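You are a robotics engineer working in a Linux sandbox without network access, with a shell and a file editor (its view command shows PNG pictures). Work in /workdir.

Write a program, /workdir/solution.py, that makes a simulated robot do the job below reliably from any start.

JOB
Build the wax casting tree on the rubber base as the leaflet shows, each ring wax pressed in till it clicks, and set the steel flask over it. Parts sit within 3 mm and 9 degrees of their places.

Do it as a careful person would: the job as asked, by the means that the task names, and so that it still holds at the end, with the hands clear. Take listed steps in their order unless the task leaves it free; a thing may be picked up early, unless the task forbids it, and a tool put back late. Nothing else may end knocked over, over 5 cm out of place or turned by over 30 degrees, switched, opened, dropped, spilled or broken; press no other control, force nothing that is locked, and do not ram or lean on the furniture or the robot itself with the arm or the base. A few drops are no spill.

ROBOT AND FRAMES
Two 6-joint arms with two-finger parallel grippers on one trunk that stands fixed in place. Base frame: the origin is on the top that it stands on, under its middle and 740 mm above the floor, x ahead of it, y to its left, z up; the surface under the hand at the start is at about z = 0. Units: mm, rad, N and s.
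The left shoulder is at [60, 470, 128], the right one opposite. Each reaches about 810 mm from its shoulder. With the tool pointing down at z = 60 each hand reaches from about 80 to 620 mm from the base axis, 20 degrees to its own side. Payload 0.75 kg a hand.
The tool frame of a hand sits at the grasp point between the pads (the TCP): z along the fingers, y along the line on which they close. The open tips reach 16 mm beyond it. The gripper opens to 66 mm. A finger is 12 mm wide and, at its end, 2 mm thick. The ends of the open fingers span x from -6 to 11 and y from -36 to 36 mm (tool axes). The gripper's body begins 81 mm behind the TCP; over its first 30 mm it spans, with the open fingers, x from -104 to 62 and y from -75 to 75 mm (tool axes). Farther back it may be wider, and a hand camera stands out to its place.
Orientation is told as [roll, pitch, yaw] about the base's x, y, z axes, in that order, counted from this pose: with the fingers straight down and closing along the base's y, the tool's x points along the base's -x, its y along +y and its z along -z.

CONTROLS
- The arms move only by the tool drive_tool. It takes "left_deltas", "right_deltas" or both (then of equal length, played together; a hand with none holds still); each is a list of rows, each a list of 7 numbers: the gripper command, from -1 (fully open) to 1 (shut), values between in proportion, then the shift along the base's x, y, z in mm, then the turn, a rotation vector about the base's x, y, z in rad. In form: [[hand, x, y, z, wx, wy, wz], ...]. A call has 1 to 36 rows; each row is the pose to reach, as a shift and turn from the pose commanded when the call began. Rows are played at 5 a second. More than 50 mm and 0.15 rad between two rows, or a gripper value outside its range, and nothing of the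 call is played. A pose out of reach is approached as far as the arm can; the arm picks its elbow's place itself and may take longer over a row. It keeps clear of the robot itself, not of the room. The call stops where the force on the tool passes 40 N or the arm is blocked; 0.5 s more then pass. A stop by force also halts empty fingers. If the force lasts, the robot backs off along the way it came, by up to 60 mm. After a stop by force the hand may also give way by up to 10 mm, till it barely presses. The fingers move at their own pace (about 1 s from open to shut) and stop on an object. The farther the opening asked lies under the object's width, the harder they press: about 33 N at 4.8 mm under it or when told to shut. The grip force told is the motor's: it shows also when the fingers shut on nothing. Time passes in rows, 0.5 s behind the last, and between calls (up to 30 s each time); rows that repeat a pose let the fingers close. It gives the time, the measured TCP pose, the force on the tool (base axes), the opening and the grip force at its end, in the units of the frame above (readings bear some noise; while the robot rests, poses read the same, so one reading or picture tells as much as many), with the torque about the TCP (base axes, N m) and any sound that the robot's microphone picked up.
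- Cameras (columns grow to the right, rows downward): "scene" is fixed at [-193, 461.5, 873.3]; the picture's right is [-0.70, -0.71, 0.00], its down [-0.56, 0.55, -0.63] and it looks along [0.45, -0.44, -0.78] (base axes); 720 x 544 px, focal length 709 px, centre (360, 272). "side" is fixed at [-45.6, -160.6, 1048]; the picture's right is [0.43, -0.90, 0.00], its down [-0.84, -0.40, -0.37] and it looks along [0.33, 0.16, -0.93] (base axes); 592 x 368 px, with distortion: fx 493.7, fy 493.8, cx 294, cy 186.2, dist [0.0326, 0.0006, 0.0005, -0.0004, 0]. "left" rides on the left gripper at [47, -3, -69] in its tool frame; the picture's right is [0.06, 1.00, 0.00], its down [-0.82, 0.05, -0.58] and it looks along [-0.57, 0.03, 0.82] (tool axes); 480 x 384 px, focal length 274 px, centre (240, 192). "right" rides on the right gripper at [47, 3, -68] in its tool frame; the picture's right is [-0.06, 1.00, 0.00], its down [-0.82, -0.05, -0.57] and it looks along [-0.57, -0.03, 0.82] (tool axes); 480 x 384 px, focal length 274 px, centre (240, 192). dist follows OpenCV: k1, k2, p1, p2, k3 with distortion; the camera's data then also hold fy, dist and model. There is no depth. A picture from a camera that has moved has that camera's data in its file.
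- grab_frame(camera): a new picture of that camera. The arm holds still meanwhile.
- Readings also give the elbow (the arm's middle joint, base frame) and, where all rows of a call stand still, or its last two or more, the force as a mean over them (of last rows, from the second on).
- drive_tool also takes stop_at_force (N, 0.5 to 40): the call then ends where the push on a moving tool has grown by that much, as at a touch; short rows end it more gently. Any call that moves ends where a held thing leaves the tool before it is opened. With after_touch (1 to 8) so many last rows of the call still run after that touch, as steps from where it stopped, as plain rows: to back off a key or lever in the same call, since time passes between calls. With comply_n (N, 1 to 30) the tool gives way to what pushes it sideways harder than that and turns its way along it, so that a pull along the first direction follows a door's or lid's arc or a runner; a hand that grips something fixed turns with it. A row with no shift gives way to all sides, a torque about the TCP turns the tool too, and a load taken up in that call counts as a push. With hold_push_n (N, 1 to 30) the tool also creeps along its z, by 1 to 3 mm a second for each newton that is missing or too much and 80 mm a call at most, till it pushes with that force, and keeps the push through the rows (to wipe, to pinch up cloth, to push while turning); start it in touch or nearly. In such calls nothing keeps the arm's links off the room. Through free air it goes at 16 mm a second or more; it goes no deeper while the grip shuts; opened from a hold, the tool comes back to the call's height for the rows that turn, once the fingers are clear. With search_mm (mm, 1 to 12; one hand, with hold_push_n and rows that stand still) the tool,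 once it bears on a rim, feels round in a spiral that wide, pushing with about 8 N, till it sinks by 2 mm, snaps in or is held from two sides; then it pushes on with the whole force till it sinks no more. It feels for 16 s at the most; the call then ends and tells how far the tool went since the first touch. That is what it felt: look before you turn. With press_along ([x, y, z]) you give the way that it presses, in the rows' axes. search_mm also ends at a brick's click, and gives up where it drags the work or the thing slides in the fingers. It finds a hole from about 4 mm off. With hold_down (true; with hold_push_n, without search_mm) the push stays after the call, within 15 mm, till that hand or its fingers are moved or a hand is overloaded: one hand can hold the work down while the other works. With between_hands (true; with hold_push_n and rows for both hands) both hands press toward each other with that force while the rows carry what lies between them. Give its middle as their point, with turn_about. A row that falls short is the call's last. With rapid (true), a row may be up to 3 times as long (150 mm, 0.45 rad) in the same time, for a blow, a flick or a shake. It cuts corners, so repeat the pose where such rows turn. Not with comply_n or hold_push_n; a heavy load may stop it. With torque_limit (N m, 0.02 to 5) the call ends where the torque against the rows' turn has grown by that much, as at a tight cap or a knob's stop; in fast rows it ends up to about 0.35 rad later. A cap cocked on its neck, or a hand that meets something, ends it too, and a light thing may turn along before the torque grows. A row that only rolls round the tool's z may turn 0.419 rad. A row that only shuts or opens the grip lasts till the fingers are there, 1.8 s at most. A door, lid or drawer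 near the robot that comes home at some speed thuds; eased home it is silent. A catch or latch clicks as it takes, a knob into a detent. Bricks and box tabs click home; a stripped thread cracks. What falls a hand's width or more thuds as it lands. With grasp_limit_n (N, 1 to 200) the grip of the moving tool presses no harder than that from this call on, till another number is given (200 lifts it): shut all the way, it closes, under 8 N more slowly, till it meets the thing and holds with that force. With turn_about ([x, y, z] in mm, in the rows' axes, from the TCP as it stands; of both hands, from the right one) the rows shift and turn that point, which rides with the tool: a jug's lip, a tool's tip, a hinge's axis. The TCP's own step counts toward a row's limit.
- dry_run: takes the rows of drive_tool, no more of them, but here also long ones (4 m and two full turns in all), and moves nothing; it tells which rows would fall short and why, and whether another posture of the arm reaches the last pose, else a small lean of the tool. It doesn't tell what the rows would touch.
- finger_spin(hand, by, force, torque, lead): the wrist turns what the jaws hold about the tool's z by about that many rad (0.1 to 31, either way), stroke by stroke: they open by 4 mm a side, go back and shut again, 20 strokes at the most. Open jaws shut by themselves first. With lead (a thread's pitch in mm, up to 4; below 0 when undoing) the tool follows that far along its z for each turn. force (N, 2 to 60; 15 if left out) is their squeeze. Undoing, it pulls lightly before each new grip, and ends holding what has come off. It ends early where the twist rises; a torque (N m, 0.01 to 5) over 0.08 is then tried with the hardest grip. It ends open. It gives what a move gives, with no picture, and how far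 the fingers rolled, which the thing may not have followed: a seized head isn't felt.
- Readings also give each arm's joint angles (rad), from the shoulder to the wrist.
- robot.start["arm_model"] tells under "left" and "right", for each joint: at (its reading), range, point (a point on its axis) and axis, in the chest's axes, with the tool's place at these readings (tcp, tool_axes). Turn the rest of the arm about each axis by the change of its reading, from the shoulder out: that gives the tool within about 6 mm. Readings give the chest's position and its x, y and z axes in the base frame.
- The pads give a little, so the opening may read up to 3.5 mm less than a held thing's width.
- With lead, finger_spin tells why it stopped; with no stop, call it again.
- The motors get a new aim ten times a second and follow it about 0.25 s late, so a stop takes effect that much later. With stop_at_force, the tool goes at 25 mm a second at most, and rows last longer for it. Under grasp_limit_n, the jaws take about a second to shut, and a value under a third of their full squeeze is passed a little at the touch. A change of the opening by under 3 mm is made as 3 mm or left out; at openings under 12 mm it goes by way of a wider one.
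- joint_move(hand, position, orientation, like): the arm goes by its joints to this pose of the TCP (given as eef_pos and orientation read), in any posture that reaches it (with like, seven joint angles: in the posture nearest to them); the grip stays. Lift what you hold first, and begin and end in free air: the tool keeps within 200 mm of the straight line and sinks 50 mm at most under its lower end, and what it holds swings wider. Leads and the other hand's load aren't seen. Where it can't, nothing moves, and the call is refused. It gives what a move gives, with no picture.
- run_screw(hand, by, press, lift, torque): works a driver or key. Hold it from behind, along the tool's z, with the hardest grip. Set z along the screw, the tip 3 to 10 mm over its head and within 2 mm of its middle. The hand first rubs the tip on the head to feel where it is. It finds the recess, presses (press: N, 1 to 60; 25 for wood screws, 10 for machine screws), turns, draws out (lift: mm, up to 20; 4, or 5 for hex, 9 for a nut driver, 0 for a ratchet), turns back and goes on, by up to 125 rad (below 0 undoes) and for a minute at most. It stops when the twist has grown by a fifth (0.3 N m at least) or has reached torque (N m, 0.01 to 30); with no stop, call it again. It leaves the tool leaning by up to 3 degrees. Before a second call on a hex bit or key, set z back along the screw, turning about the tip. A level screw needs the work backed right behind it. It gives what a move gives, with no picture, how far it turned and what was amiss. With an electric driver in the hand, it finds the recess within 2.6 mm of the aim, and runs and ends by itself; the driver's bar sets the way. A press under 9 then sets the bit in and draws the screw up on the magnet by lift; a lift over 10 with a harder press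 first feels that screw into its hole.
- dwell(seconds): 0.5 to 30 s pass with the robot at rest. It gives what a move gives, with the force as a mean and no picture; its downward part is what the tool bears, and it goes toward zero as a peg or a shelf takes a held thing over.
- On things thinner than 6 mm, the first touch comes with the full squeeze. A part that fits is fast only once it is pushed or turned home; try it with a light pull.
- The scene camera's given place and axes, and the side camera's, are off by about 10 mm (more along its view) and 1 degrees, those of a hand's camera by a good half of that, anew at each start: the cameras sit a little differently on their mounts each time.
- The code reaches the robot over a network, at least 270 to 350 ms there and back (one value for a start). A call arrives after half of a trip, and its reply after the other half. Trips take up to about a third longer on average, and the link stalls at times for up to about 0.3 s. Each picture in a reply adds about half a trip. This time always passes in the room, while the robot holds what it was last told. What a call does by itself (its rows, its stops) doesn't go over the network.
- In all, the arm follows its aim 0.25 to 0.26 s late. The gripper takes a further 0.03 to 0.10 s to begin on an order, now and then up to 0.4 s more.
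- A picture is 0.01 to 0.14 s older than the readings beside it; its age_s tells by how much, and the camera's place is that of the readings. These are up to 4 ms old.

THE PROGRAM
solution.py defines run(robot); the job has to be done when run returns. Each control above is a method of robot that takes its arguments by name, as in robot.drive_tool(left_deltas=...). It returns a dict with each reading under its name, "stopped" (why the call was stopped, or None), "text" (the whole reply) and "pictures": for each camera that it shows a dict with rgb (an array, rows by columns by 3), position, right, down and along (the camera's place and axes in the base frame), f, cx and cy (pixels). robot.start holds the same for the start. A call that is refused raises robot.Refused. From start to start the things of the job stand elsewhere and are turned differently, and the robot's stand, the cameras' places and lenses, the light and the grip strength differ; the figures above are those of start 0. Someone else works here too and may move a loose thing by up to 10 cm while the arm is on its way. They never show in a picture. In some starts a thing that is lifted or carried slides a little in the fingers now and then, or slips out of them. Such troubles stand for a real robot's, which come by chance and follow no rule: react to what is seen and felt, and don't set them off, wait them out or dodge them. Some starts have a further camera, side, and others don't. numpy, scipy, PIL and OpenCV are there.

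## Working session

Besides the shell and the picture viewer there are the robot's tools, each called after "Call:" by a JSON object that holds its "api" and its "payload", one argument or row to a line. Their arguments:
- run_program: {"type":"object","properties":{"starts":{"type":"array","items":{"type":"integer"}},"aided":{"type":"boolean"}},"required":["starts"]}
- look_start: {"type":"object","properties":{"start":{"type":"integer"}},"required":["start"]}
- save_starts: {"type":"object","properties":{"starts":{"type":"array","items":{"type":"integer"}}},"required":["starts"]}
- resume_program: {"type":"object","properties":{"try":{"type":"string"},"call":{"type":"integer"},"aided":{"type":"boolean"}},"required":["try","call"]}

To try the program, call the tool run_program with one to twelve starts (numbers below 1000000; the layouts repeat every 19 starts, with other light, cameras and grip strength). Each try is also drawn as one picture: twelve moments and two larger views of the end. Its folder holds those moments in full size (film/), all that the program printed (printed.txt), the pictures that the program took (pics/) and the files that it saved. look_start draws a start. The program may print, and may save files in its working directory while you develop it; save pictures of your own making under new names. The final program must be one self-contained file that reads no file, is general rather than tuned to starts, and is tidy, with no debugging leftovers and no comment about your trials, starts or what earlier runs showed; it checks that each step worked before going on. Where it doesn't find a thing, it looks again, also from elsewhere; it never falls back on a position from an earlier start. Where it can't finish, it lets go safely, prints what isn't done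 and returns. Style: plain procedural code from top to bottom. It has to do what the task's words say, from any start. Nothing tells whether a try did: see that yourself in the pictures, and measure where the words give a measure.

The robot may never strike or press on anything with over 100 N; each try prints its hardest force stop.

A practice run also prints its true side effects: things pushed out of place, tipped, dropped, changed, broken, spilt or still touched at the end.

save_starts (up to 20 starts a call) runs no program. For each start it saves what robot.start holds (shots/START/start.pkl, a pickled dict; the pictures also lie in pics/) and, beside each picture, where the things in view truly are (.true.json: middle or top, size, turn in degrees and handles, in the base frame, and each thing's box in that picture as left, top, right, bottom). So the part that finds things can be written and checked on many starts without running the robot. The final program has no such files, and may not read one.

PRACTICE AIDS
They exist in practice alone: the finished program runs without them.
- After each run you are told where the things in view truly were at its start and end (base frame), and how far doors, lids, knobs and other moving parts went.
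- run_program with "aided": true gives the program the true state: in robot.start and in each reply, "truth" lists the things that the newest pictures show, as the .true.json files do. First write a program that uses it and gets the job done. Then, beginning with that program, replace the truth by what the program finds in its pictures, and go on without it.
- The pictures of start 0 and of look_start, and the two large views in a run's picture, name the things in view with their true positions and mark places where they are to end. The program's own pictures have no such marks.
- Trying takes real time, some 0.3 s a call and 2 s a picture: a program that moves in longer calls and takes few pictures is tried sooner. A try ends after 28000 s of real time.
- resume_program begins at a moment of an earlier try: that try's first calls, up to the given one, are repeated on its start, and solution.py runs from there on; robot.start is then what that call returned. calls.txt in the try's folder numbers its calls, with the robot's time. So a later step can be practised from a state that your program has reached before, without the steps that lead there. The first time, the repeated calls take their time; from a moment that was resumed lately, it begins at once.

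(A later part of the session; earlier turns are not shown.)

```bash
cd /workdir && cat src/p7.py src/p6.py
```

```text
# ---------------------------------------------------------------- watching

def free_sight(pic):
    """The part of a picture that the fingers and their load leave free."""
    hiding = fingers(pic) + [(t.shape, pic.hand @ inv(pic.arm.T) @ place(t), t.colour) for t in load(pic.arm)]
    return cv2.erode((render(pic, hiding) == 0).astype(np.uint8), np.ones((5, 5)), borderValue=0)


def find_opening(pic, frames, edge, spread):
    """Near these frames, the pose at which an edge is darkest inside and brightest outside, with that contrast."""
    spots = [shift(*spot) for spot in grid(-spread, spread, -spread, spread, .25)]
    poses = (np.array(frames)[:, None] @ spots).reshape(-1, 4, 4)
    sides = [project(pic, edge * (1 + d / norm(edge).min()) @ poses[:, :3, :3].swapaxes(1, 2) + poses[:, None, :3, 3])
             for d in (-.55, .55)]
    shown = np.minimum(*[sample(free_sight(pic), pixels, cv2.INTER_NEAREST) for pixels in sides])
    inner, outer = (sample(pic.rgb[..., 0].astype(np.float32), pixels) for pixels in sides)
    merit = (np.tanh(3 * (outer - inner) / (outer + inner + 10)) * shown).mean(1)
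    best = poses[merit.argmax()]
    near = (merit > .9 * merit.max()) & (abs(poses - best).max((1, 2)) < 1) & (poses[:, :3, 0] @ best[:3, 0] > .9)
    if not near.any():
        return best, 0.
    offset = np.average([diff(T, best) for T in poses[near]], 0, merit[near] - .9 * merit.max())
    return nudge(best, offset), merit.max()


def find_hole(pic):
    """Turns the base's frame till its square hole lies on the dark square in the picture; tells whether that shows."""
    base, side = world.base, np.c_[np.full(9, 4.3), np.linspace(-3.6, 3.6, 9), np.zeros(9)]
    frames = [base.T @ shift(z=22) @ turn(z=yaw) for yaw in np.radians(np.arange(-55, 56))]
    hole, contrast = find_opening(pic, frames, np.concatenate([apply(Q, side) for Q in QUARTERS]), 1.5)
    log('hole', f'{contrast:.2f}', diff(hole, frames[55]) * DEG, np.degrees(yaw_of(hole)) % 90)
    if contrast > .3:
        base.T = base.T @ turn(z=(yaw_of(inv(base.T) @ hole) + PI / 4) % (PI / 2) - PI / 4)
    return contrast > .3


def find_socket(pic, frame, spread):
    return find_opening(pic, [frame], 2.1 * circle(24), spread)


def refit_rod(pic, rod):
    """The mounted rod leans in its hole; the dark socket in its top shows which way."""
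    if any(t.kind in RINGS for t in load(rod)):
        return True
    plumb = place(rod.owner) @ rod.seat
    top, contrast = find_socket(pic, plumb @ shift(z=76), 4.5)
    x, y, _ = apply(inv(plumb), top[:3, 3]) / 76
    log('refit rod', f'{contrast:.2f}', np.r_[x, y] * 76)
    if contrast > .5:
        rod.T = rod.seat @ turn(-y, x)
    return contrast > .5


def cover(pic, thing):
    """The share of a thing's visible pixels that have its colour."""
    drawn = render(pic, [(thing.shape, place(thing), thing.colour)] + neighbours(pic, [thing])) == 1
    return (pic.masks[thing.colour][drawn] > .3).sum() / max(drawn.sum(), 100) if thing.colour in pic.masks else 0


def refit(pic, thing, slide=0):
    """Updates a resting or mounted thing from a picture; tells whether it shows there, or None if it is hidden."""
    swivel = 1e-4 if thing.kind in ('base', 'flask', 'spacer') and thing.rest != 'lying' else .1
    reaches = (20, 14, 10, 6, 4, 2) if slide and thing.kind == 'flask' else (8, 6, 4, 2)
    if thing.rest:
        rock = .14 if thing.kind == 'purple' else .01  # it lies on a round head
        anchor = settled(thing) if slide else pose(settled(thing)[:3, :3], thing.T[:3, 3])
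        prior = trust([*((6, 6, 1.5) if slide else (2, 2, .8)), .01, rock, swivel], upright(anchor))
    elif thing.owner is None:
        anchor, prior = thing.T, trust([2, 2, 1, .05, .05, .05])
    elif thing.kind == 'rod':
        return refit_rod(pic, thing)
    else:
        play = .7 if thing.kind == 'spacer' else 2
        anchor = place(thing.owner) @ thing.seat @ turn(z=yaw_of(thing.T))
        prior = trust([play, play, play / 2, .05, .05, swivel])
    if slide and thing is world.base and load(thing):  # the tree shows better than the base under it
        result = fit(pic, [thing], prior, 0, (3, 2), anchor, fit(pic, tree(), prior, slide, reaches, anchor).T)
    else:
        result = max((fit(pic, [thing], prior, s, reaches, anchor) for s in {slide, 0}), key=lambda r: r.score)
    if thing.owner and thing.kind in RINGS and not thing.clicked and result.score < .75:
        for T in [anchor @ turn(z=a) for a in np.arange(-1.4, 1.5, .4)]:
            result = max(result, fit(pic, [thing], prior, slide, reaches, T, T), key=lambda r: r.score)
    log('refit', thing.kind, f'{result.score:.2f} {result.length:.0f}', diff(result.T, place(thing)) * DEG, diff(result.T, anchor)[2:] * DEG[2:])
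    if result.length * norm(result.T[:3, 3] - pic.T[:3, 3]) / pic.f < min(1.6 * thing.shape.radius, 55):
        return None
    if result.score < .55:
        return bool(thing.owner and cover(pic, thing) > .8)
    put(thing, result.T, thing.owner)
    return True


def refit_held(pic, thing):
    """Updates where a thing sits between the fingers, even if it has slid; tells whether it shows there."""
    roll = np.r_[0, 0, 0, place(thing)[:3, 1]] * .15 * (thing.kind in RINGS)  # a ring rolls between the pads
    firm, slack = (np.linalg.inv(np.linalg.inv(trust(play, pic.hand, place(thing))) + np.outer(roll, roll))
                   for play in ([1.5, .4, 1, .04, .06, .04], [7, 1, 5, .15, .3, .15]))
    result = fit(pic, [thing], firm, 0, (8, 5, 3, 2), pic.hand @ thing.gripped)
    moved = diff(result.T, pic.hand @ thing.gripped)
    strained = moved @ firm @ moved > 6
    if result.score < .72 or strained:
        starts = [nudge(place(thing), roll * k) for k in ((0, 3, -3, 6, -6) if roll.any() else [0])]
        slid = max((fit(pic, [thing], slack, slide, (18, 14, 10, 8, 5, 3, 2), start=T)
                    for slide in (0, 40) for T in starts),
                   key=lambda r: r.score * (r.length > 30) - .15 * norm(diff(r.T, starts[0])[3:]))
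        log('slid?', f'{result.score:.2f} {slid.score:.2f} {moved @ firm @ moved:.1f}')
        if slid.score > result.score + (-.03 if strained else .1):
            result, thing.gripped = slid, inv(pic.hand) @ slid.T
            log('SLID')
    log('held', thing.kind, f'{result.score:.2f} {result.length:.0f}', diff(inv(pic.hand) @ result.T, thing.gripped) * DEG)
    if result.score < .45 or result.length < 30:
        return False
    put(thing, result.T, pic.arm)
    return True


def mark_astray(*things):
    world.astray += [t for t in things if not any(t is u for u in world.astray)]


def lineage(thing):
    return lineage(thing.owner) + [thing] if hasattr(thing, 'kind') else []


def watch(arm, thing=None, slide=0):
    """Looks at what the hand holds, and at a thing with all that it is mounted on."""
    pic = look(arm)
    for held in load(arm):
        if not refit_held(pic, held):
            raise Trouble(f'the {title(held)} does not show in the fingers')
    unseen = [t for t in lineage(thing) if refit(pic, t, slide if t.owner is None else slide // 3) is False]
    if unseen and unseen[-1] is thing:
        mark_astray(*unseen)
        raise Trouble(f'the {title(thing)} does not show where it was')
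    return pic


def find_tree_turn(pic):
    """After the base was moved: the turn at which the parts on it fit the picture best."""
    base, found = world.base, []
    for T in [base.T @ turn(z=yaw) for yaw in np.arange(-PI / 2, PI / 2, .1)]:
        base.T = T
        result = fit(pic, load(base), trust([2, 2, 1, .02, .02, .05]))
        found.append((result.score, T @ turn(z=diff(result.T, place(load(base)[0]))[5])))
    base.T = max(found, key=first)[1]


# ---------------------------------------------------------------- searching

def come_to_rest(thing):
    """Names the way in which a loose thing rests; one that is propped on something gets no name."""
    heights, thing.rest = cloud_of([thing])[:, 2], None
    for rest, (lie, _) in RESTS[thing.kind].items():
        T = min((thing.T @ S for S in SYMMETRIES[thing.kind]), key=lambda T: norm(T[2, :3] - lie[2, :3]).round(3))
        guess, resting = new_thing(thing.kind, thing.colour, T, rest), apply(lie, thing.shape.cloud)[:, 2]
        if (norm(T[2, :3] - lie[2, :3]) < .8 and abs(np.ptp(heights) - np.ptp(resting)) < 3.4
                and abs(heights.mean() - resting.mean()) < 3.5
                and (rest != 'racked' or holder_of(guess)) and apart(T, world.base.T) > 52):
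            thing.T, thing.rest = settled(guess), rest
            return


def look_from(arm, view):
    visit(arm, view)
    if not load(arm) and arm.opening < 60:
        set_opening(arm, 66)
    return look(arm)


def views_around(point, count):
    """Poses from which one hand sees a point from near by, and from sides as different as can be."""
    arm, views = min(world.arms, key=lambda a: norm(a.shoulder - point) + .1 * norm(a.T[:3, 3] - point)), []
    points = surroundings(point[:2], *load(arm))
    for grasp in fan(shift(*point), ROUND, (0, .35, -.7), 0):
        for distance in (60, 90, 120, 150):
            hand = grasp.T @ shift(z=-distance)
            if hand[2, 3] > 75 and joint_room(arm, hand) > .05 and min(clearance(arm, hand, 66, points)) > 22:
                views.append((hand, apply(hand, arm.camera[:3, 3]) - point))
                break
    chosen = sorted(views, key=lambda view: norm(diff(view[0], arm.T)[3:]))[:1]
    while 0 < len(chosen) < count:
        chosen.append(min(views, key=lambda v: max(v[1] @ c[1] / norm(c[1]) for c in chosen) / norm(v[1])))
    return [(arm, hand) for hand, _ in chosen]


def stray_pixels(pic, thing):
    """Where a picture shows a thing's colour and no other known thing accounts for it."""
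    known = all_but(thing, *world.astray)
    labels = render(pic, [(t.shape, place(t), t.colour) for t in known])
    alike = np.isin(labels, [k + 1 for k, t in enumerate(known) if t.colour == thing.colour or t.kind == 'leaflet'])
    stray = (pic.masks[thing.colour] > .5) & (cv2.dilate(alike.astype(np.uint8), np.ones((7, 7))) == 0)
    return cv2.morphologyEx(stray.astype(np.uint8), cv2.MORPH_OPEN, np.ones((2, 2)))


def fit_views(pics, thing):
    """Fits a thing's whole pose to several pictures; tells how well it explains them."""
    prior = trust([6, 6, 6, .25, .25, .25])
    for reaches in ((7, 5), (4, 3), (2,)):
        fits = [fit(pic, [thing], prior, 0, reaches) for pic in pics]
        pull = sum((f.info + prior / 9) @ diff(f.T, thing.T) for f in fits)
        thing.T = nudge(thing.T, np.linalg.solve(sum(f.info + prior / 9 for f in fits), pull))
    drawn = np.array([render(pic, [(thing.shape, thing.T, thing.colour)] + neighbours(pic, [thing])) == 1
                      for pic in pics])
    right = (drawn & [pic.masks[thing.colour] > .5 for pic in pics]).sum()
    overlap = right / ((drawn | [pic.stray for pic in pics]).sum() + 1)
    return (overlap + sum(f.score * f.length for f in fits) / (sum(f.length for f in fits) + 20)) / 2


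def make_out(pics, thing, point):
    """The pose, however it is turned, in which a thing near the point explains the pictures; or None."""
    shape = thing.shape
    for margin in (45, 12):
        rays = []
        for pic in pics:
            middle, distance = project(pic, point), norm(point - pic.T[:3, 3])
            near = norm(np.indices(pic.luma.shape).T.swapaxes(0, 1) - middle[::-1]) * distance / pic.f
            pic.stray = (stray_pixels(pic, thing) > 0) & (near < shape.radius + margin)
            if pic.stray.sum() > 40:
                way = ray(pic, np.argwhere(pic.stray).mean(0)[::-1])
                rays.append((pic, (np.eye(3) - np.outer(way, way) / (way @ way)) * pic.stray.sum() * distance ** 2))
        if len(rays) < 2:
            return None
        point = np.linalg.lstsq(sum(A for _, A in rays), sum(A @ pic.T[:3, 3] for pic, A in rays), rcond=None)[0]
    random = np.random.default_rng(0)
    area = norm(np.cross(shape.quads[:, 2] - shape.quads[:, 0], shape.quads[:, 3] - shape.quads[:, 1]))
    body = random.choice(shape.centres, 110, p=area / area.sum())
    turns, misfit = Rotation.random(2500, random).as_matrix(), 0
    for pic, _ in rays:
        pixels = project(pic, (body - body.mean(0)) @ turns.swapaxes(1, 2) + point).astype(np.float32)
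        seen = random.choice(np.argwhere(pic.stray)[:, ::-1], 40).astype(np.float32)
        gap = cv2.distanceTransform((pic.masks[thing.colour] < .5).astype(np.uint8), cv2.DIST_L2, 3)
        misfit += np.minimum(sample(gap, pixels), 5).mean(1) + np.mean([norm(pixels - s).min(1) for s in seen], 0)
    guesses = []
    for R in turns[np.argsort(misfit)[[*range(12), *range(12, 60, 4)]]]:
        thing.T = pose(R, point - R @ body.mean(0))
        guesses.append((fit_views(pics, thing), thing.T))
    thing.T = max(guesses, key=first)[1]
    merit = fit_views(pics, thing)
    log('make_out', thing.kind, point, f'{merit:.2f}', np.sort([g[0] for g in guesses])[::-3], thing.T[:3, 3], thing.T[2, :3])
    return thing.T if merit > .55 else None


def inspect(thing, point):
    """Looks at a spot from all sides; if the thing lies there, notes how, and tells so."""
    pics, before = [look_from(*view) for view in views_around(point, 4)], thing.T
    if make_out(pics, thing, point) is None:
        thing.T = before
        return False
    if thing.kind == 'rod':  # only its socket tells its ends apart
        thing.T = max((thing.T, thing.T @ shift(z=76) @ turn(x=PI)), key=lambda T: max(
            [find_socket(pic, T @ shift(z=76), 1)[1] for pic in pics if apply(inv(T), pic.T[:3, 3])[2] > 100] or [.2]))
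    come_to_rest(thing)
    return True


def recognise_again(pics, thing):
    """Takes over the pose of such a thing if the newest picture shows one that rests free; tells whether it does."""
    world.things = all_but(thing)
    if thing.kind == 'flask':
        found = [find_flask(pics[-4:], grid(-40, 600, -520, 520, 5))] if len(pics) > 2 else []
    else:
        near = cKDTree(cloud_of(all_but(*world.astray))[:, :2])
        found = [t for t in detect(pics[-1], thing.colour) if t.kind == 'base' or t.merit > .78 and t.kind != 'rod'
                 and t.rest != 'racked' and near.query(cloud_of([t])[:, :2])[0].min() > 6]
    world.things.append(thing)
    found = [t for t in found if t and t.kind == thing.kind]
    if found:
        match = min(found, key=lambda t: apart(t.T, thing.T))
        keep_turn = turn(z=yaw_of(thing.T) - yaw_of(match.T)) if thing.kind == 'base' else shift()
        thing.T, thing.rest = settled(match) @ keep_turn, match.rest
    return bool(found)


def search(thing):
    """Finds a thing again that is not where it was thought to be: first near by, then all over the table."""
    last = apply(place(thing), thing.shape.middle)
    if thing.owner:
        for view in views_around(last, 4):
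            pic = look_from(*view)
            if [refit(pic, t, 8) for t in lineage(thing)][-1]:
                return
        put(thing, place(thing), None)
        mark_astray(*[t for t in load(thing) if not t.clicked])
    arm = min(world.arms, key=lambda a: norm(a.T[:2, 3] - last[:2]))
    x, y, _ = last - arm.shoulder
    views = [(arm, view_pose(arm, aside - arm.side * np.arctan2(y, x), np.clip(np.hypot(x, y) + out, 220, 490),
                             180, swivel, .1, 0))
             for aside, out, swivel in ((0, 30, 0), (-.15, -30, 1), (.15, -30, -1), (0, -70, 0))]
    views += [(a, view_pose(a, *view) @ turn(z=swivel))
              for swivel in (.3, -.3) for a in (arm, other(arm)) for view in VIEWS]
    pics, inspected = [], []
    for view in views:
        pics = pics[-3:] + [look_from(*view)]
        if recognise_again(pics, thing):
            if thing is world.base and load(thing):
                find_tree_turn(pics[-1])
            return log('FOUND', thing.kind, thing.rest, thing.T[:3, 3])
        if thing.kind not in ('base', 'flask'):
            stray = stray_pixels(pics[-1], thing)
            count, blobs, _, centres = cv2.connectedComponentsWithStats(cv2.dilate(stray, np.ones((7, 7))))
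            for k in range(1, count):
                spot = ground(pics[-1], centres[k], 15)
                area = stray[blobs == k].sum() * (norm(spot - pics[-1].T[:3, 3]) / pics[-1].f) ** 2
                if (area > .2 * thing.shape.radius ** 2 and -100 < spot[0] < 620 and abs(spot[1]) < 560
                        and sum(norm(spot - s) < 40 for s in inspected) < 2):
                    inspected.append(spot)
                    if inspect(thing, spot):
                        return log('FOUND', thing.kind, thing.rest, thing.T[:3, 3])
    raise Trouble(f'the {title(thing)} is nowhere to be seen')


# ---------------------------------------------------------------- planning

TILTS = (0, .25, -.25, .5, -.5)
ROUND = np.arange(12) * PI / 6
RINGS = ('blue', 'green', 'purple')
# The turns after which each kind of thing is the same as before.
SYMMETRIES = dict(rod=QUARTERS, runner=QUARTERS, flask=[turn(z=a) for a in ROUND],
                  spacer=[turn(z=a) @ flip for a in ROUND for flip in (shift(), shift(z=34) @ turn(x=PI))],
                  **{kind: QUARTERS[::2] for kind in RINGS})
SOCKETS = [(0, BRANCH), (BRANCH, 0), (-BRANCH, 0), (0, -BRANCH)]  # from the back to the front


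def fan(point, yaws, tilts, width, depth=0., cost=0.):
    """Grasps about a point of a thing: the hand's pose in the thing's frame, the width, and a price."""
    return [Record(T=point @ turn(z=yaw) @ turn(y=tilt) @ DOWN @ shift(z=depth), width=width, cost=cost)
            for yaw in yaws for tilt in tilts]


def grasps(kind):
    """What lies flat is taken at half a right angle, so that the opposite lean stands it up."""
    square, across, steep = ROUND[::3], ROUND[3::6], (1.25, PI / 2, 1.9)
    if kind == 'rod':
        return (fan(shift(z=33), square, TILTS, 8.) + fan(shift(z=33), square, [.785], 8., -1)
                + fan(shift(z=38), square, steep, 8., 1.5))
    if kind == 'runner':
        found = [g for tilt in TILTS for g in fan(shift(z=2.2 + 5 * abs(tilt)), square + PI / 4, [tilt], 23.4)]
        for socket in [quarter @ shift(BRANCH, 0, 6) for quarter in QUARTERS]:
            found += fan(socket, ROUND[[0, 1, 5, 6, 7, 11]], TILTS + (.8, -.8), 10.2, 2.5, 14)
            found += fan(socket @ turn(x=PI), (0, PI), (.95, -.95), 10.2, 1, 14)
            found += fan(socket @ turn(x=PI), (0, PI), (0, .5, -.5, 1.5, -1.5, 2, -2), 10.2, 2.5, 40)
        return found
    if kind == 'spacer':
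        return [g for end in SYMMETRIES[kind][:2] for z in (20, 26)
                for g in fan(end @ shift(z=z), ROUND, TILTS + (.785,), 17.8, 3, (z - 20) / 3)
                ] + fan(shift(z=17), ROUND, [PI / 2], 17.8, 6)
    if kind == 'flask':
        return [g for bearing in ROUND for g in fan(turn(z=bearing) @ shift(0, 43.7, 102), (0, PI), TILTS, 2.7)]
    found = fan(shift(z=-3.7), across, TILTS, 21.3, 1) + fan(shift(z=-3.7), across, (.65, .785), 21.3, 0, 2)
    found += fan(shift(z=-3), across, [.95], 21.3, .6, 2)
    for roll in (0, .4, -.4):
        price = 2 + 5 * abs(roll)
        found += fan(turn(y=roll) @ shift(z=3), across, [2.15], 21.3, .6, price)
        found += fan(turn(y=roll + PI) @ shift(z=-3.7), across, [.785], 21.3, 0, price)
        for side in (roll, roll + PI):
            found += fan(turn(y=side), across, steep, 21.3, 1.4, price)
            found += fan(turn(y=side) @ shift(x=9.2), across, [PI / 2], 3.8, 1.8, price + 12)
    height, width = dict(blue=(-3, 7.4), green=(2, 9.8), purple=(5, 14))[kind]
    return found + fan(shift(z=height), (0, PI), TILTS, width)


def pose_cost(arm, hand, opening, points, rise, slack=0.):
    """How awkward a pose of the hand is; infinite where it is out of reach or would touch something."""
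    lean = np.arccos(np.clip(-hand[2, 2], -1, 1))
    if lean > 1 + .15 * slack or hand[2, 3] + slack < abs(hand[2, :2]) @ [4.9, opening / 2]:
        return np.inf
    room = min(joint_room(arm, hand), joint_room(arm, shift(z=rise) @ hand)) + .04 * slack
    if room < .03 or elbow_room(arm, shift(z=rise) @ hand) < 8 - 6 * slack:
        return np.inf
    by_fingers, by_body = np.add(clearance(arm, hand, opening, points), [2.3 * slack, 6 * slack])
    if by_fingers < .8 or by_body < 10:
        return np.inf
    stretch = max(0, .85 - joints(arm, hand @ inv(TIPS))[2])
    return .4 / room + 25 * stretch + 16 / (by_fingers + 1) + 40 / by_body + 5 * lean - hand[2, 0] + 8 * abs(hand[2, 1])


def surroundings(spot, *ignored):
    """Points on the things around a spot, thinned out with distance."""
    points = cloud_of(all_but(*ignored))
    return np.r_[points[norm(points[:, :2] - spot) < 70], points[::7]]


def options(thing, poses, margin, rise, slack=0.):
    """The ways in which an arm can hold a thing at one of the poses, the least awkward first."""
    points, found = surroundings(poses[0][:2, 3], thing), []
    for grasp in grasps(thing.kind):
        for arm in world.arms:
            cost, k = min((pose_cost(arm, T @ grasp.T, grasp.width + margin, points, rise, slack), k)
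                          for k, T in enumerate(poses))
            if cost < np.inf:
                found.append(Record(cost=cost + grasp.cost, arm=arm, grasp=grasp, thing=thing, goal=poses[k],
                                    opening=grasp.width + margin, exit=UP, rest=None))
    return sorted(found, key=lambda way: way.cost)


def ways_to_take(thing, slack):
    """The options for picking a thing up, each with a direction in which it and the hand come clear."""
    points, body, found = surroundings(thing.T[:2, 3], thing), cloud_of([thing]), []
    exits = [(0, UP)]
    if not thing.rest:
        near = cKDTree(points)
        exits = sorted(((sum(near.query(body + s * way)[0].min() < 2.5 for s in range(8, 60, 4)) - way[2], way)
                        for way in np.r_[[UP], .6 * circle(12) + .8 * UP, .8 * circle(12) + .6 * UP]), key=first)
    for way in options(thing, [thing.T], 12 - 4 * slack, 35, slack):
        for price, way.exit in exits[:12]:
            if all(pose_cost(way.arm, shift(*s * way.exit) @ thing.T @ way.grasp.T, way.opening, points, 0, slack)
                   < np.inf for s in (8, 20, 35)):
                way.cost += 4 * price
                found.append(way)
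                break
    return found


def free_spots(thing, *ends):
    """Spots of the table with room for a thing, those nearest to the given poses first."""
    spots = grid(20, 480, -400, 400, 20)
    room = cKDTree(cloud_of(all_but(thing))[:, :2]).query(spots)[0] - min(thing.shape.radius, 46)
    detour = sum(norm(spots - T[:2, 3]) ** 2 for T in ends) ** .5 + 4 * np.maximum(45 - room, 0)
    return spots[room > 16][np.argsort(detour[room > 16])]


def good_rests(kind):
    """The ways to leave a thing on the table, as (name, pose) with each of its like sides up."""
    found = {}
    for rest, (lie, _) in RESTS[kind].items():
        if rest == ('lying' if kind in RINGS + ('rod',) else 'upright'):
            found.update({tuple((lie @ S)[2].round(2)): (rest, lie @ S) for S in SYMMETRIES[kind]})
    return list(found.values())


def best_way(ways, T, points):
    """Of these ways to hold a thing, the one that suits the pose T best, with the cost of both."""
    return min(((w.cost + pose_cost(w.arm, T @ w.grasp.T, w.grasp.width + 12, points, 35), w) for w in ways), key=first)


def plan_relay(takes, mounts):
    """Where to set a thing down so that it can be taken again, by either arm, in a way that mounts it."""
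    thing, plans = takes[0].thing, []
    reach = 560 + 44 * (thing.kind == 'flask')
    for rest, lie in good_rests(thing.kind):
        now, later = ([w for w in ways if (lie @ w.grasp.T)[2, 2] < -.54][:30] for ways in (takes, mounts))
        spots = [spot for spot in free_spots(thing, thing.T, world.base.T)
                 if all(any(norm(spot - w.arm.shoulder[:2]) < reach for w in ways) for ways in (now, later))]
        for spot in spots[:12] + spots[12:200:8]:
            points = surroundings(spot, thing)
            for T in [on_table(*spot, yaw) @ lie for yaw in ROUND]:
                price = best_way(later, T, points)[0]
                if price < min((plan.cost for plan in plans), default=np.inf):
                    cost, way = best_way(now, T, points)
                    plans.append(Record(**{**vars(way), 'cost': cost + price, 'goal': T, 'rest': rest}))
    return plans


def plan_move(things, seat, rise):
    """The best next move for one of these things: to the seat, to a resting pose, or else just into the open."""
    for slack in (0, .5, 1):
        plans, choices = [], []
        for thing in things:
            takes = ways_to_take(thing, slack)
            turns = QUARTERS if slack and thing.kind in RINGS else SYMMETRIES[thing.kind]
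            mounts = options(thing, [seat @ S for S in turns], 0, rise, slack)
            mounts = [way for way in mounts if way.grasp.cost < 10]
            for take in takes:
                plans += [Record(**{**vars(take), 'cost': take.cost + way.cost, 'goal': seat}) for way in mounts
                          if way.arm is take.arm and np.array_equal(way.grasp.T, take.grasp.T)]
                if thing.rest in (None, 'inverted'):
                    plans.append(Record(**{**vars(take), 'cost': take.cost + 40, 'goal': None}))
            if takes and mounts:
                choices.append((takes, mounts))
        for takes, mounts in choices:
            if min((plan.cost for plan in plans), default=np.inf) > takes[0].cost + mounts[0].cost + 16:
                plans += plan_relay(takes, mounts)
        if min((plan.cost for plan in plans), default=np.inf) < np.inf:
            return min(plans, key=lambda plan: plan.cost)
    raise Trouble(f'neither arm can bring the {title(things[0])} to its place')


def choose_front():
    """Turns the base's frame by quarters till a leaning hand comes at the tree most easily from its -y side."""
    def cost(arm, T):
        return min(pose_cost(arm, T @ shift(z=90) @ turn(z=-PI / 2) @ turn(y=.85) @ DOWN, 22, points, 20), 99)

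    def effort(T):
        greens = min(sum(cost(arm, T @ shift(*socket)) for socket in SOCKETS)
                     + .005 * sum(norm(t.T[:3, 3] - arm.shoulder) for t in loose('green', 'green'))
                     for arm in world.arms)
        return greens + min(cost(arm, T @ Q) for arm in world.arms for Q in QUARTERS[1::2])

    base, points = world.base, surroundings(world.base.T[:2, 3], *tree())
    base.T = min((base.T @ Q for Q in QUARTERS), key=effort)
```

```bash
cd /workdir && cat src/p5.py src/p3.py; cat src/dev.py lg.sh
```

```text
# ---------------------------------------------------------------- keeping clear

# Gripper rail, camera, bracket and wrist in the hand's frame, as lowest and highest corner.
HAND_BOXES = np.array([[(-34, -75, -127), (26, 75, -96)], [(26, -25, -135), (59, 25, -79)],
                       [(-108, -30, -165), (-30, 30, -116)], [(-35, -40, -245), (35, 40, -127)]], float)


def other(arm):
    return world.arms[arm is world.arms[0]]


def cloud_of(things):
    return np.concatenate([apply(place(t), t.shape.cloud) for t in things])


def obstacles(arm):
    """Points on everything but what the arm holds, and on the other hand."""
    hand = np.concatenate([box(*corners.T.ravel())[::9, 0] for corners in HAND_BOXES])
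    return np.r_[cloud_of(all_but(*world.astray, *load(arm)) + tree()), apply(other(arm).T, hand)]


def outside(margins):
    return norm(np.maximum(margins, 0)) + np.minimum(margins.max(-1), 0)


def elbow_room(arm, hand):
    """How far the upper arm and the wrist stay inside the table's edge, beyond which a wall may stand."""
    q = joints(arm, hand @ inv(TIPS)) - arm.errors[:6]
    outward = max(arm.side * UPPER_ARM[2] * np.sin(q[1]) * np.sin(q[0]),
                  arm.side * (apply(hand, [-40, 0, -140]) - arm.shoulder)[1] + 30)
    return 90 - outward


def clearance(arm, hand, opening, points):
    """The room left around the fingers, and around the rest of the hand and the forearm."""
    origins = chain(arm, joints(arm, hand @ inv(TIPS)))[0]
    elbow, forearm = origins[2], origins[3] - origins[2]
    tall = points[points[:, 2] > origins[3, 2] - 110] - elbow
    body = norm(tall - np.outer(np.clip(tall @ forearm / FOREARM ** 2, 0, 1), forearm)).min(initial=99) - 45
    body = min(body, 10 + 4 * (elbow_room(arm, hand) - 10))
    local = apply(inv(hand), points)
    local = local[(abs(local - [-25, 0, -110]) < [125, 115, 160]).all(1)]
    for low, high in HAND_BOXES:
        body = min(body, outside(np.maximum(low - local, local - high)).min(initial=99),
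                   hand[2, 3] + np.minimum(hand[2, :3] * low, hand[2, :3] * high).sum())
    x, y, z = local.T
    y = abs(y) - opening / 2
    x0, x1, y0, y1 = (np.interp(-z, [-s[4] for s in FINGER], [s[k] for s in FINGER]) for k in range(4))
    margins = np.c_[np.maximum(x0 - x, x - x1), np.maximum(y0 - y, y - y1), np.maximum(z, -96 - z)]
    return outside(margins).min(initial=99), body


def raised(arm, hand, height, inward=0.):
    """The pose at another height, moved toward or away from the shoulder as far as the arm needs."""
    toward = np.r_[arm.shoulder[:2] - hand[:2, 3], 0]
    poses = [shift(*toward / norm(toward) * (inward + d) + (height - hand[2, 3]) * UP) @ hand
             for d in sorted(range(-160, 130, 5), key=abs)]
    return next((T for T in poses if joint_room(arm, T) > -.02 and elbow_room(arm, T) > 13), poses[0])


def route_room(arm, poses, points, near):
    """The room for the hand and its load, step by step on the way through these poses."""
    carried = apply(inv(arm.T), cloud_of(load(arm)))[::5] if load(arm) else np.zeros((1, 3))
    rooms = []
    for q in subdivide(np.array([joints_for(arm, T) for T in poses]), .09):
        hand = true_hand(arm, chain(arm, np.clip(q, JOINT_LOW, JOINT_HIGH))[2])
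        cargo = apply(hand, carried)
        rooms.append(min(25, cargo[:, 2].min(), near.query(cargo, distance_upper_bound=25)[0].min(),
                         *clearance(arm, hand, arm.opening, points)))
        if rooms[-1] < min(rooms[0], 0):
            break
    return rooms


def climb(arm, hand, height):
    return [hand] + [raised(arm, hand, z) for z in np.linspace(hand[2, 3], max(height, hand[2, 3]), 4)[1:]]


def travel(arm, goal):
    """Goes up, across as low as is safe, and down to the goal."""
    points, lowest = obstacles(arm), max(min(arm.T[2, 3], goal[2, 3]), 55)
    near, routes, safe = cKDTree(points), [], lowest
    if apart(arm.T, goal) > 80:  # high enough for loose things, wherever someone may have put them
        line = np.linspace(arm.T[:2, 3], goal[:2, 3])
        hanging = arm.T[2, 3] - cloud_of(load(arm))[:, 2].min() if load(arm) else 0
        safe = max([lowest] + [cloud_of([t])[:, 2].max() + hanging + 20 for t in world.things
                               if t.rest and norm(line - t.T[:2, 3]).min() < t.shape.radius + 170])
    heights = [*np.arange(safe, 330, 30), *np.arange(safe - 20, lowest, -30)]
    for inward, height in [(d, h) for d in (0, 60, -60, 140) for h in heights]:
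        up, down = climb(arm, arm.T, height), climb(arm, goal, height)
        across = [up[-1], *[raised(arm, T, T[2, 3], inward) for T in (up[-1], down[-1]) if inward], down[-1]]
        room = min(route_room(arm, across, points, near))
        for rooms in [route_room(arm, leg, points, near) for leg in (up, down) if room > 0]:
            if min(rooms) < min(rooms[0] - 3, 8):
                room = min(room, *rooms)
        routes.append((room, up + across + down[::-1]))
        if room > 21:
            break
    room, poses = max(routes, key=first)
    if room < 2:
        raise Trouble('there is no clear way for the arm')
    pin_aim(arm)
    poses = [T for T, before in zip(poses[1:-1], poses) if norm(diff(T, before)) > .01] + [goal]
    move(arm, [joints_for(arm, T) - arm.lag.mean(0) for T in poses], 30 if load(arm) else 42)


def steer(arm, goal, step=6., free=True):
    """Moves the hand straight to the goal, leading each joint by the lag that it has in that direction."""
    way = diff(goal, arm.T)
    count = int(max(norm(way[:3]) / step, norm(way[3:]) / .06)) + 1
    path = np.array([joints_for(arm, nudge(arm.T, way * k / count)) for k in range(count + 1)])
    if abs(np.diff(path, axis=0)).max() > .5:
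        raise Trouble('the arm cannot follow a straight line there')
    rising = .5 + np.clip((path[-1] - path[0]) / .003, -.5, .5)
    share = np.array([1 - rising, rising])
    move(arm, np.r_[path, path[-1:]] - (share * arm.lag).sum(0))
    if free:
        arm.lag += .35 * share * np.clip(joints(arm, arm.read) - path[-1], -.02, .02)


def settle_at(arm, goal, tolerance=1., tries=3, **how):
    for _ in range(tries):
        steer(arm, goal, **how)
        if norm(diff(arm.T, goal) * [1, 1, .6, 30, 30, 30]) < tolerance:
            break


def park(arm):
    if norm(arm.T[:3, 3] - view_pose(arm, *PARKED)[:3, 3]) > 40:
        travel(arm, view_pose(arm, *PARKED))


def visit(arm, goal):
    park(other(arm))
    travel(arm, goal)


# ---------------------------------------------------------------- arms

UPPER_ARM, FOREARM, TOOL_LENGTH = np.array([59.5, 0, 300]), 300., 199.75
JOINT_LOW = np.array([-3., -1.7, .42, -2.9, .25, -2.95])
JOINT_HIGH = np.array([3., 1.19, 3., 2.9, 2.15, 2.95])
# How far the joints end beyond their aim after a falling move and after a rising move.
USUAL_LAG = np.array([[.003, .027, .008, .003, .004, .002], [-.003, .005, -.003, -.003, -.002, -.002]])
STIFFNESS = np.array([43, 265, 227, 10, 37, 10]) * 1e3
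TIPS = shift(4, 0, 15)
DOWN = turn(y=PI)


def camera_pose(shot):
    u, _, v = np.linalg.svd(np.c_[shot['right'], shot['down'], shot['along']])
    return pose(u @ v, shot['position'])


def tool_reading(name, reply):
    return pose(Rotation.from_euler('xyz', reply[name + '_orientation']).as_matrix(), reply[name + '_eef_pos']) @ DOWN


def new_arm(name, start):
    """errors holds 6 joint offsets, 4 joint sags per N m, and a nudge of the hand on the wrist."""
    read = tool_reading(name, start)
    shot = start['pictures'].get(name) or world.robot.grab_frame(camera=name)['pictures'][name]
    camera = inv(read) @ camera_pose(shot)
    shoulder = np.add(start['arm_model'][name]['point'][1], start['chest position'])
    arm = Record(name=name, shoulder=shoulder, side=np.sign(shoulder[1]), errors=np.zeros(16), cast=np.ones(3),
                 camera=inv(TIPS) @ camera, aim=read, aim_known=False, grip=-1., lag=USUAL_LAG.copy(), owner=None)
    take_readings(arm, start)
    return arm


def joints(arm, tool):
    """Joint angles for a tool pose, with the elbow up; a pose out of reach gives a straight arm."""
    wrist = apply(tool, [0, 0, -TOOL_LENGTH]) - arm.shoulder
    upper, crook = norm(UPPER_ARM), np.arctan2(UPPER_ARM[0], UPPER_ARM[2])
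    bend = np.arccos(np.clip((wrist @ wrist - upper ** 2 - FOREARM ** 2) / (2 * upper * FOREARM), -1, 1))
    lean = np.arctan2(norm(wrist[:2]), wrist[2]) - np.arctan2(FOREARM * np.sin(bend), upper + FOREARM * np.cos(bend))
    waist = np.arctan2(wrist[1], wrist[0])
    M = turn(y=-lean - bend) @ turn(z=-waist) @ tool
    return np.array([waist, lean - crook, bend + crook, np.arctan2(M[1, 2], M[0, 2]),
                     np.arccos(np.clip(M[2, 2], -1, 1)), np.arctan2(M[2, 1], -M[2, 0])])


def chain(arm, q):
    """A point on each joint's axis, the axes, and the tool's pose."""
    frames = [shift(*arm.shoulder) @ turn(z=q[0])]
    for link in (turn(y=q[1]), shift(*UPPER_ARM) @ turn(y=q[2]), shift(z=FOREARM) @ turn(z=q[3]),
                 turn(y=q[4]), turn(z=q[5])):
        frames.append(frames[-1] @ link)
    frames = np.array(frames)
    return frames[:, :3, 3], frames[range(6), :3, [2, 1, 1, 2, 1, 2]], frames[5] @ shift(z=TOOL_LENGTH)


def jacobian(arm, q, point):
    origins, axes, _ = chain(arm, q)
    return np.r_[np.cross(axes, point - origins).T, axes.T]


def error_terms(arm, q):
    """How the joint offsets and the sag under the arm's own weight add to the joint angles."""
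    origins, axes, tool = chain(arm, q)
    torque = np.zeros(6)
    for n, mass, centre in ((2, .8, .3 * origins[1] + .7 * origins[2]), (3, .75, .4 * origins[2] + .6 * origins[3]),
                            (6, .85, apply(tool, [-12, 0, -115]))):
        torque[:n] += np.cross(axes[:n], centre - origins[:n])[:, 2] * -.00981 * mass
    return np.c_[np.eye(6), np.diag(torque)[:, 1:5]]


def true_hand(arm, read):
    q = joints(arm, read)
    return chain(arm, q + error_terms(arm, q) @ arm.errors[:10])[2] @ nudge(TIPS, arm.errors[10:])


def joints_for(arm, hand):
    """The joint readings at which the hand truly has this pose."""
    q = joints(arm, hand @ inv(nudge(TIPS, arm.errors[10:])))
    return q - error_terms(arm, q) @ arm.errors[:10]


def joint_room(arm, hand):
    q = joints(arm, hand @ inv(TIPS)) - arm.errors[:6]
    return min((q - JOINT_LOW).min(), (JOINT_HIGH - q).min())


def take_readings(arm, reply):
    arm.reply, arm.read, arm.opening = reply, tool_reading(arm.name, reply), reply[arm.name + '_opening']
    arm.force = np.array(reply.get(arm.name + '_mean force', reply[arm.name + '_ft_force']))
    arm.T = true_hand(arm, arm.read)


def drive(arm, aims, **options):
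    """Plays tool poses as rows."""
    for first in range(0, len(aims), 36):
        part = aims[first:first + 36]
        rows = [[arm.grip, *diff(aim, arm.aim).tolist()] for aim in part]
        try:
            take_readings(arm, world.robot.drive_tool(**{arm.name + '_deltas': rows}, **options))
        except world.robot.Refused as refusal:
            raise Trouble(f'a move was refused: {refusal}')
        arm.aim = part[-1]
        world.clicks += sum(str(arm.reply.get('heard')).count(sound) for sound in ('snap', 'click'))
        if arm.reply['stopped'] or 'out of reach' in arm.reply['text']:
            arm.aim, arm.aim_known = arm.read, False
            raise Trouble(f'the {arm.name} arm did not get there: {arm.reply["stopped"] or "out of reach"}')


def pin_aim(arm):
    """Rows count from the commanded pose; an absolute move in free air makes that known again."""
    if not arm.aim_known:
        angles = Rotation.from_matrix((arm.aim @ DOWN)[:3, :3]).as_euler('xyz')
        try:
            take_readings(arm, world.robot.joint_move(hand=arm.name, position=arm.aim[:3, 3].tolist(),
                                                      orientation=angles.tolist(),
                                                      like=arm.reply[arm.name + '_joint angles']))
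            arm.aim_known = True
        except world.robot.Refused:
            pass


def move(arm, stations, step=40.):
    """Drives from the present aim through these joint angles, by at most step mm a row."""
    aims, q = [], joints(arm, arm.aim)
    for goal in stations:
        goal = np.clip(goal, JOINT_LOW - .025, JOINT_HIGH + .025)
        for n in range(1, 200):
            way = [chain(arm, q + (goal - q) * k / n)[2] for k in range(n + 1)]
            if all(norm(d[:3]) < step and norm(d[3:]) < .145 for d in map(diff, way[1:], way)):
                break
        aims, q = aims + way[1:], goal
    drive(arm, aims)


def set_opening(arm, opening, **options):
    arm.grip = float(np.clip(1 - opening / 33, -1, 1))
    drive(arm, [arm.aim] * 2, **options)


def look(arm):
    shot = world.robot.grab_frame(camera=arm.name)['pictures'][arm.name]
    pic = Record(arm=arm, rgb=shot['rgb'], f=shot['f'], centre=np.array([shot['cx'], shot['cy']]) - .5,
                 read=arm.read, opening=arm.opening)
    locate_camera(pic)
    return develop(pic)


def locate_camera(pic):
    pic.hand = true_hand(pic.arm, pic.read)
    pic.T = pic.hand @ pic.arm.camera


import pickle as _pk, time as _tm, os as _os, sys as _sys, glob as _gl
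np.set_printoptions(precision=2,suppress=True,linewidth=220)
_sys.path.insert(0,'/workdir');DEG=np.r_[1,1,1,57.3,57.3,57.3]
class _Dev:
    def __init__(s,robot,n=0):
        s.r=robot;s.n=n;s.Refused=robot.Refused;s.start=robot.start;s.truth={};s.t0=_tm.time();s.time=0
        s.f=open('log.txt','w',buffering=1);s.c=open('replies.txt','w',buffering=1);s.note(robot.start)
    def note(s,rep):
        for t in rep.get('truth') or []: s.truth.setdefault(t['name'],[])
        if rep.get('truth'): s.last_truth=rep['truth']
    def __getattr__(s,name):
        fn=getattr(s.r,name)
        def call(**kw):
            s.n+=1;rep=fn(**kw);s.note(rep);s.time=rep.get('time',s.time)
            if name!='grab_frame':
                h=kw.get('hand') or ('left' if 'left_deltas' in kw else 'right')
                skip=('left_','right_','left joints','right joints','chest','time','pictures','text','truth','stops so')
                extra={k:v for k,v in rep.items() if not k.startswith(skip) and v}
                opt={k:(len(v) if 'deltas' in k else v) for k,v in kw.items() if k not in('position','orientation','like','hand')}
                s.c.write(f"#{s.n} t{rep.get('time')} {name[:5]} {opt} {rep.get(h+'_eef_pos')} F{rep.get(h+'_ft_force')} o{rep.get(h+'_opening')} g{rep.get(h+'_finger_force')} {extra or ''}\n")
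            return rep
        return call
def log(*a):
    if world.robot is not None and isinstance(world.robot,_Dev): print(f'#{world.robot.n}',*a,file=world.robot.f)
    else: print(*a)
def _strip():
    for t in world.things: t.shape=None
    s=_pk.dumps({k:v for k,v in vars(world).items() if k!='robot'})
    for t in world.things: t.shape=SHAPES[t.kind]
    return s
def _unstrip(s):
    vars(world).update(_pk.loads(s))
    if not isinstance(world.astray,list): world.astray=[]
    for t in world.things: t.shape=SHAPES[t.kind];vars(t).setdefault('seat',None);vars(t).setdefault('clicked',False)
    for a in world.arms: vars(a).setdefault('lag',USUAL_LAG.copy());a.owner=None
def checkpoint(tag=''):
    open(f'ck_{world.robot.n}.pkl','wb').write(_strip());log('CHECKPOINT',tag,f'real {_tm.time()-world.robot.t0:.0f}s sim {world.robot.time:.0f}s')
def resume(robot,folder,n):
    _unstrip(open(f'/workdir/runs/{folder}/ck_{n}.pkl','rb').read());sp=part('spacer','red')
    if sp.owner is not None and sp.owner is world.base: sp.owner=part('rod','red');sp.T=sp.seat=shift(z=28)
    world.robot=_Dev(robot,n)
_look=look
def look(arm):
    pic=_look(arm);pic.n=world.robot.n
    _os.makedirs('v',exist_ok=True)
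    _pk.dump((arm.name,{k:v for k,v in vars(pic).items() if k not in('arm','luma','chroma','masks','rgb')},cv2.imencode('.png',pic.rgb)[1],_strip(),getattr(world.robot,'__dict__',{}).get('last_truth')),open(f'v/{pic.n}.pkl','wb'))
    return pic
def load_pic(folder,n):
    name,d,png,w,truth=_pk.load(open(f'/workdir/runs/{folder}/v/{n}.pkl','rb'));_unstrip(w)
    return develop(Record(arm=[a for a in world.arms if a.name==name][0],rgb=cv2.imdecode(png,1),truth=truth,**d))
def find(kind,colour=None): return [t for t in world.things if t.kind==kind and colour in(None,t.colour) and t.owner is None]
def tru(word):
    return [(t['centre'],t.get('yaw'),t.get('tilt')) for t in world.robot.last_truth if word in t['name']]
# lg.sh run [from call] [to call] [all]
d=$(ls -d /workdir/runs/*$1* | tail -1)
awk -v a=${2:-0} -v b=${3:-99999} '{n=substr($1,2)+0} n>=a&&n<=b' $d/log.txt | { if [ -z "$4" ]; then grep -Ev "refit [a-z]+ (0\.[7-9]|1\.)|refit rod 0\.[4-9]|held [a-z]+ (0\.[7-9]|1\.)"; else cat; fi; } | sed 's/  */ /g; s/\[ /[/g' | cut -c1-140
```

```bash
cd /workdir && ./lg.sh 040_start28 0 330 | head -120
```

```text
#46 CHECKPOINT survey real 167s sim 70s
#48 hole 0.91 [-0.27 0.03 -0. 0. -0.01 -11.25] 78.53871778343368
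#48 PLAN rod left 5 None [207.77 15.37 5.96] 8.0 [-0. 0. -1.] [0. 0. 1.]
#61 gripped rod 7.0 23.8 [0.55 -0.57 0.24 0.07 0.08 -0.01]
#63 CHECKPOINT picked real 198s sim 122s
#67 hole 0.87 [0.33 0.07 -0. 0. 0. 0.39] 78.93275412004168
#67 PEEK [-9. 4.5 0. ]
#72 PECK rod [0.34 0.19 -6.96 -0.05 -0.4 0.06] [0.5 -1.5 4.3]
#73 SLIDE rod [-0.21 -0.29 -1.26 0.04 0.07 0.06] [-0.5 0.8 8.5]
#76 CHECKPOINT mounted real 220s sim 148s
#76 PLAN runner left 8 None [207.35 15.44 21.76] 23.4 [0. -0. -1.] [0. 0. 1.]
#85 gripped runner 22.8 23.7 [0. -0.28 0.41 -0.23 -0.2 0.07]
#87 CHECKPOINT picked real 238s sim 171s
#91 PEEK [-10.5 -10.5 0. ]
#99 PECK runner [0.52 0.28 -5.07 0.68 -0.45 0.08] [2.2 -7.5 1.4]
#100 SLIDE runner [0.28 0.36 34.04 0.42 0.09 -0.04] [-0.5 -2. 4. ]
#101 SLIDE runner [0.34 0.54 12.91 0.42 0.09 0.07] [2.4 -1.9 4.6]
#102 SLIDE runner [0.01 0.64 0.34 0.26 0.11 0.24] [1.9 -3.6 12.8]
#105 CHECKPOINT mounted real 272s sim 206s
#105 PLAN blue left 6 None [180.53 20.65 48.2 ] 21.3 [0. 0. -1.] [0. 0. 1.]
#114 gripped blue 21.2 4.6 [-0. 0.66 -1.37 0.06 -0.2 -0.19]
#117 CHECKPOINT picked real 289s sim 225s
#121 PEEK [-4.5 -6. 0. ]
#128 PECK blue [1.21 -0.03 -6.28 0.62 -0.01 0.05] [-0.7 0.9 3. ]
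#131 CHECKPOINT mounted real 314s sim 250s
#131 PLAN blue left 6 None [212.01 42.61 47.42] 7.4 [-0. 0. -1.] [0. 0. 1.]
#144 gripped blue 6.8 9.8 [-0.53 1.08 0.8 -0.07 0.06 -0.36]
#147 CHECKPOINT picked real 336s sim 274s
#151 PEEK [0. -4.5 0. ]
#156 PECK blue [1.25 0.79 -6.93 0.31 -0.3 0.06] [0.4 -0.8 4. ]
#159 CHECKPOINT mounted real 362s sim 296s
#159 PLAN blue left 6 None [201.67 -11.52 47.66] 7.4 [-0. 0. -1.] [0. 0. 1.]
#168 gripped blue 5.5 7.8 [-0.31 -0.43 -1.01 0.19 -0.09 0.3 ]
#171 CHECKPOINT picked real 379s sim 316s
#175 PEEK [0. 0. 0.]
#180 slid? 0.68 0.70 0.5
#180 held blue 0.68 137 [0.24 0.03 -0.1 -1.4 -0.41 -0.45]
#180 PECK blue [0.01 -0.12 -6.39 -4.44 1.3 -0.12] [-3.8 11.5 0.6]
#183 CHECKPOINT mounted real 403s sim 338s
#183 PLAN blue left 6 None [234.41 9.62 47.59] 21.3 [0. 0. -1.] [0. 0. 1.]
#192 gripped blue 21.0 6.0 [-0.09 0.58 -0.13 -0.24 -0.07 -0.35]
#195 CHECKPOINT picked real 420s sim 358s
#199 PEEK [-6. -4.5 0. ]
#204 PECK blue [-0.99 0.55 -5.39 -1.43 -0.05 0.36] [6.2 -15.4 -1.3]
#207 CHECKPOINT mounted real 444s sim 380s
#210 ASKEW? blue [-1.23 0.02 0.28 -0.54 -0.81 3.52] 5.117139928966494
#210 ASKEW? blue [0.67 -0.01 0.06 -0.38 -1.56 4.83] 6.425096452146546
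#219 gripped blue 5.5 7.2 [0.02 0.4 -1.58 -0.32 -0.12 0.14]
#221 STRAIGHTEN [1.24 1.53 0. -0. 0. -5.05]
#223 STRAIGHTEN [0.2 -0.56 0. -0. 0. -0.2 ]
#228 ASKEW? blue [-0.08 -0.26 0.15 -0.17 -0.8 -0.65] -0.7777847613347394
#228 ASKEW? blue [-0.07 0.5 0.19 -0.13 -0.64 10.58] 10.453847284113886
#242 gripped blue 5.5 7.7 [-0.7 0.18 -1.8 -0.05 -0.27 -0.11]
#244 STRAIGHTEN [0.2 -1.52 0. 0. -0. -14.06]
#246 STRAIGHTEN [-0.71 -1.04 0. 0. -0. 2.74]
#248 refit blue 0.67 155 [1.49 -0.51 0.09 -0.3 -2.26 -2.56] [0.09 -0.3 -2.26 -2.56]
#248 STRAIGHTEN [-0.72 -0.92 0. 0. 0. 1.46]
#254 refit blue 0.00 137 [0.25 0.21 -0.18 0.24 1.11 0.01] [0. -0. -0. -0.]
#254 SETBACK the blue ring does not show where it was 
#254 CHECKPOINT setback real 526s sim 468s
#258 refit blue 0.00 111 [0.25 0.21 -0.18 0.23 1.11 -0.01] [0. 0. -0. -0.]
#260 refit blue 0.39 196 [3.36 -5.99 -0.2 -0.91 -0.37 -57.27] [-0.02 -1.67 -1.28 -57.27]
#262 refit blue 0.04 200 [-0.72 0.56 0.18 0.51 1.32 -58.06] [0.36 -0.27 0.43 -58.07]
#264 refit blue 0.00 230 [0.25 0.2 -0.18 0.24 1.11 -0. ] [0. -0. 0. 0.]
#274 make_out blue [231.42 -6.81 18.89] 0.86 [0.86 0.86 0.86 0.86 0.85 0.78 0.65 0.49] [235.09 -6.1 15.28] [0.92 0.03 -0.39]
#274 FOUND blue None [235.09 -6.1 15.28]
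#274 SETBACK neither arm can bring the blue ring to its place 
#274 CHECKPOINT setback real 562s sim 509s
#275 SETBACK neither arm can bring the blue ring to its place 
#275 CHECKPOINT setback real 567s sim 516s
#276 SETBACK neither arm can bring the blue ring to its place 
#276 CHECKPOINT setback real 570s sim 519s
#276 SETBACK neither arm can bring the blue ring to its place 
#276 CHECKPOINT setback real 570s sim 519s
#276 SETBACK neither arm can bring the blue ring to its place 
#276 CHECKPOINT setback real 571s sim 519s
#276 SETBACK neither arm can bring the blue ring to its place 
#276 CHECKPOINT setback real 572s sim 519s
#276 SETBACK neither arm can bring the blue ring to its place 
#276 CHECKPOINT setback real 572s sim 519s
```

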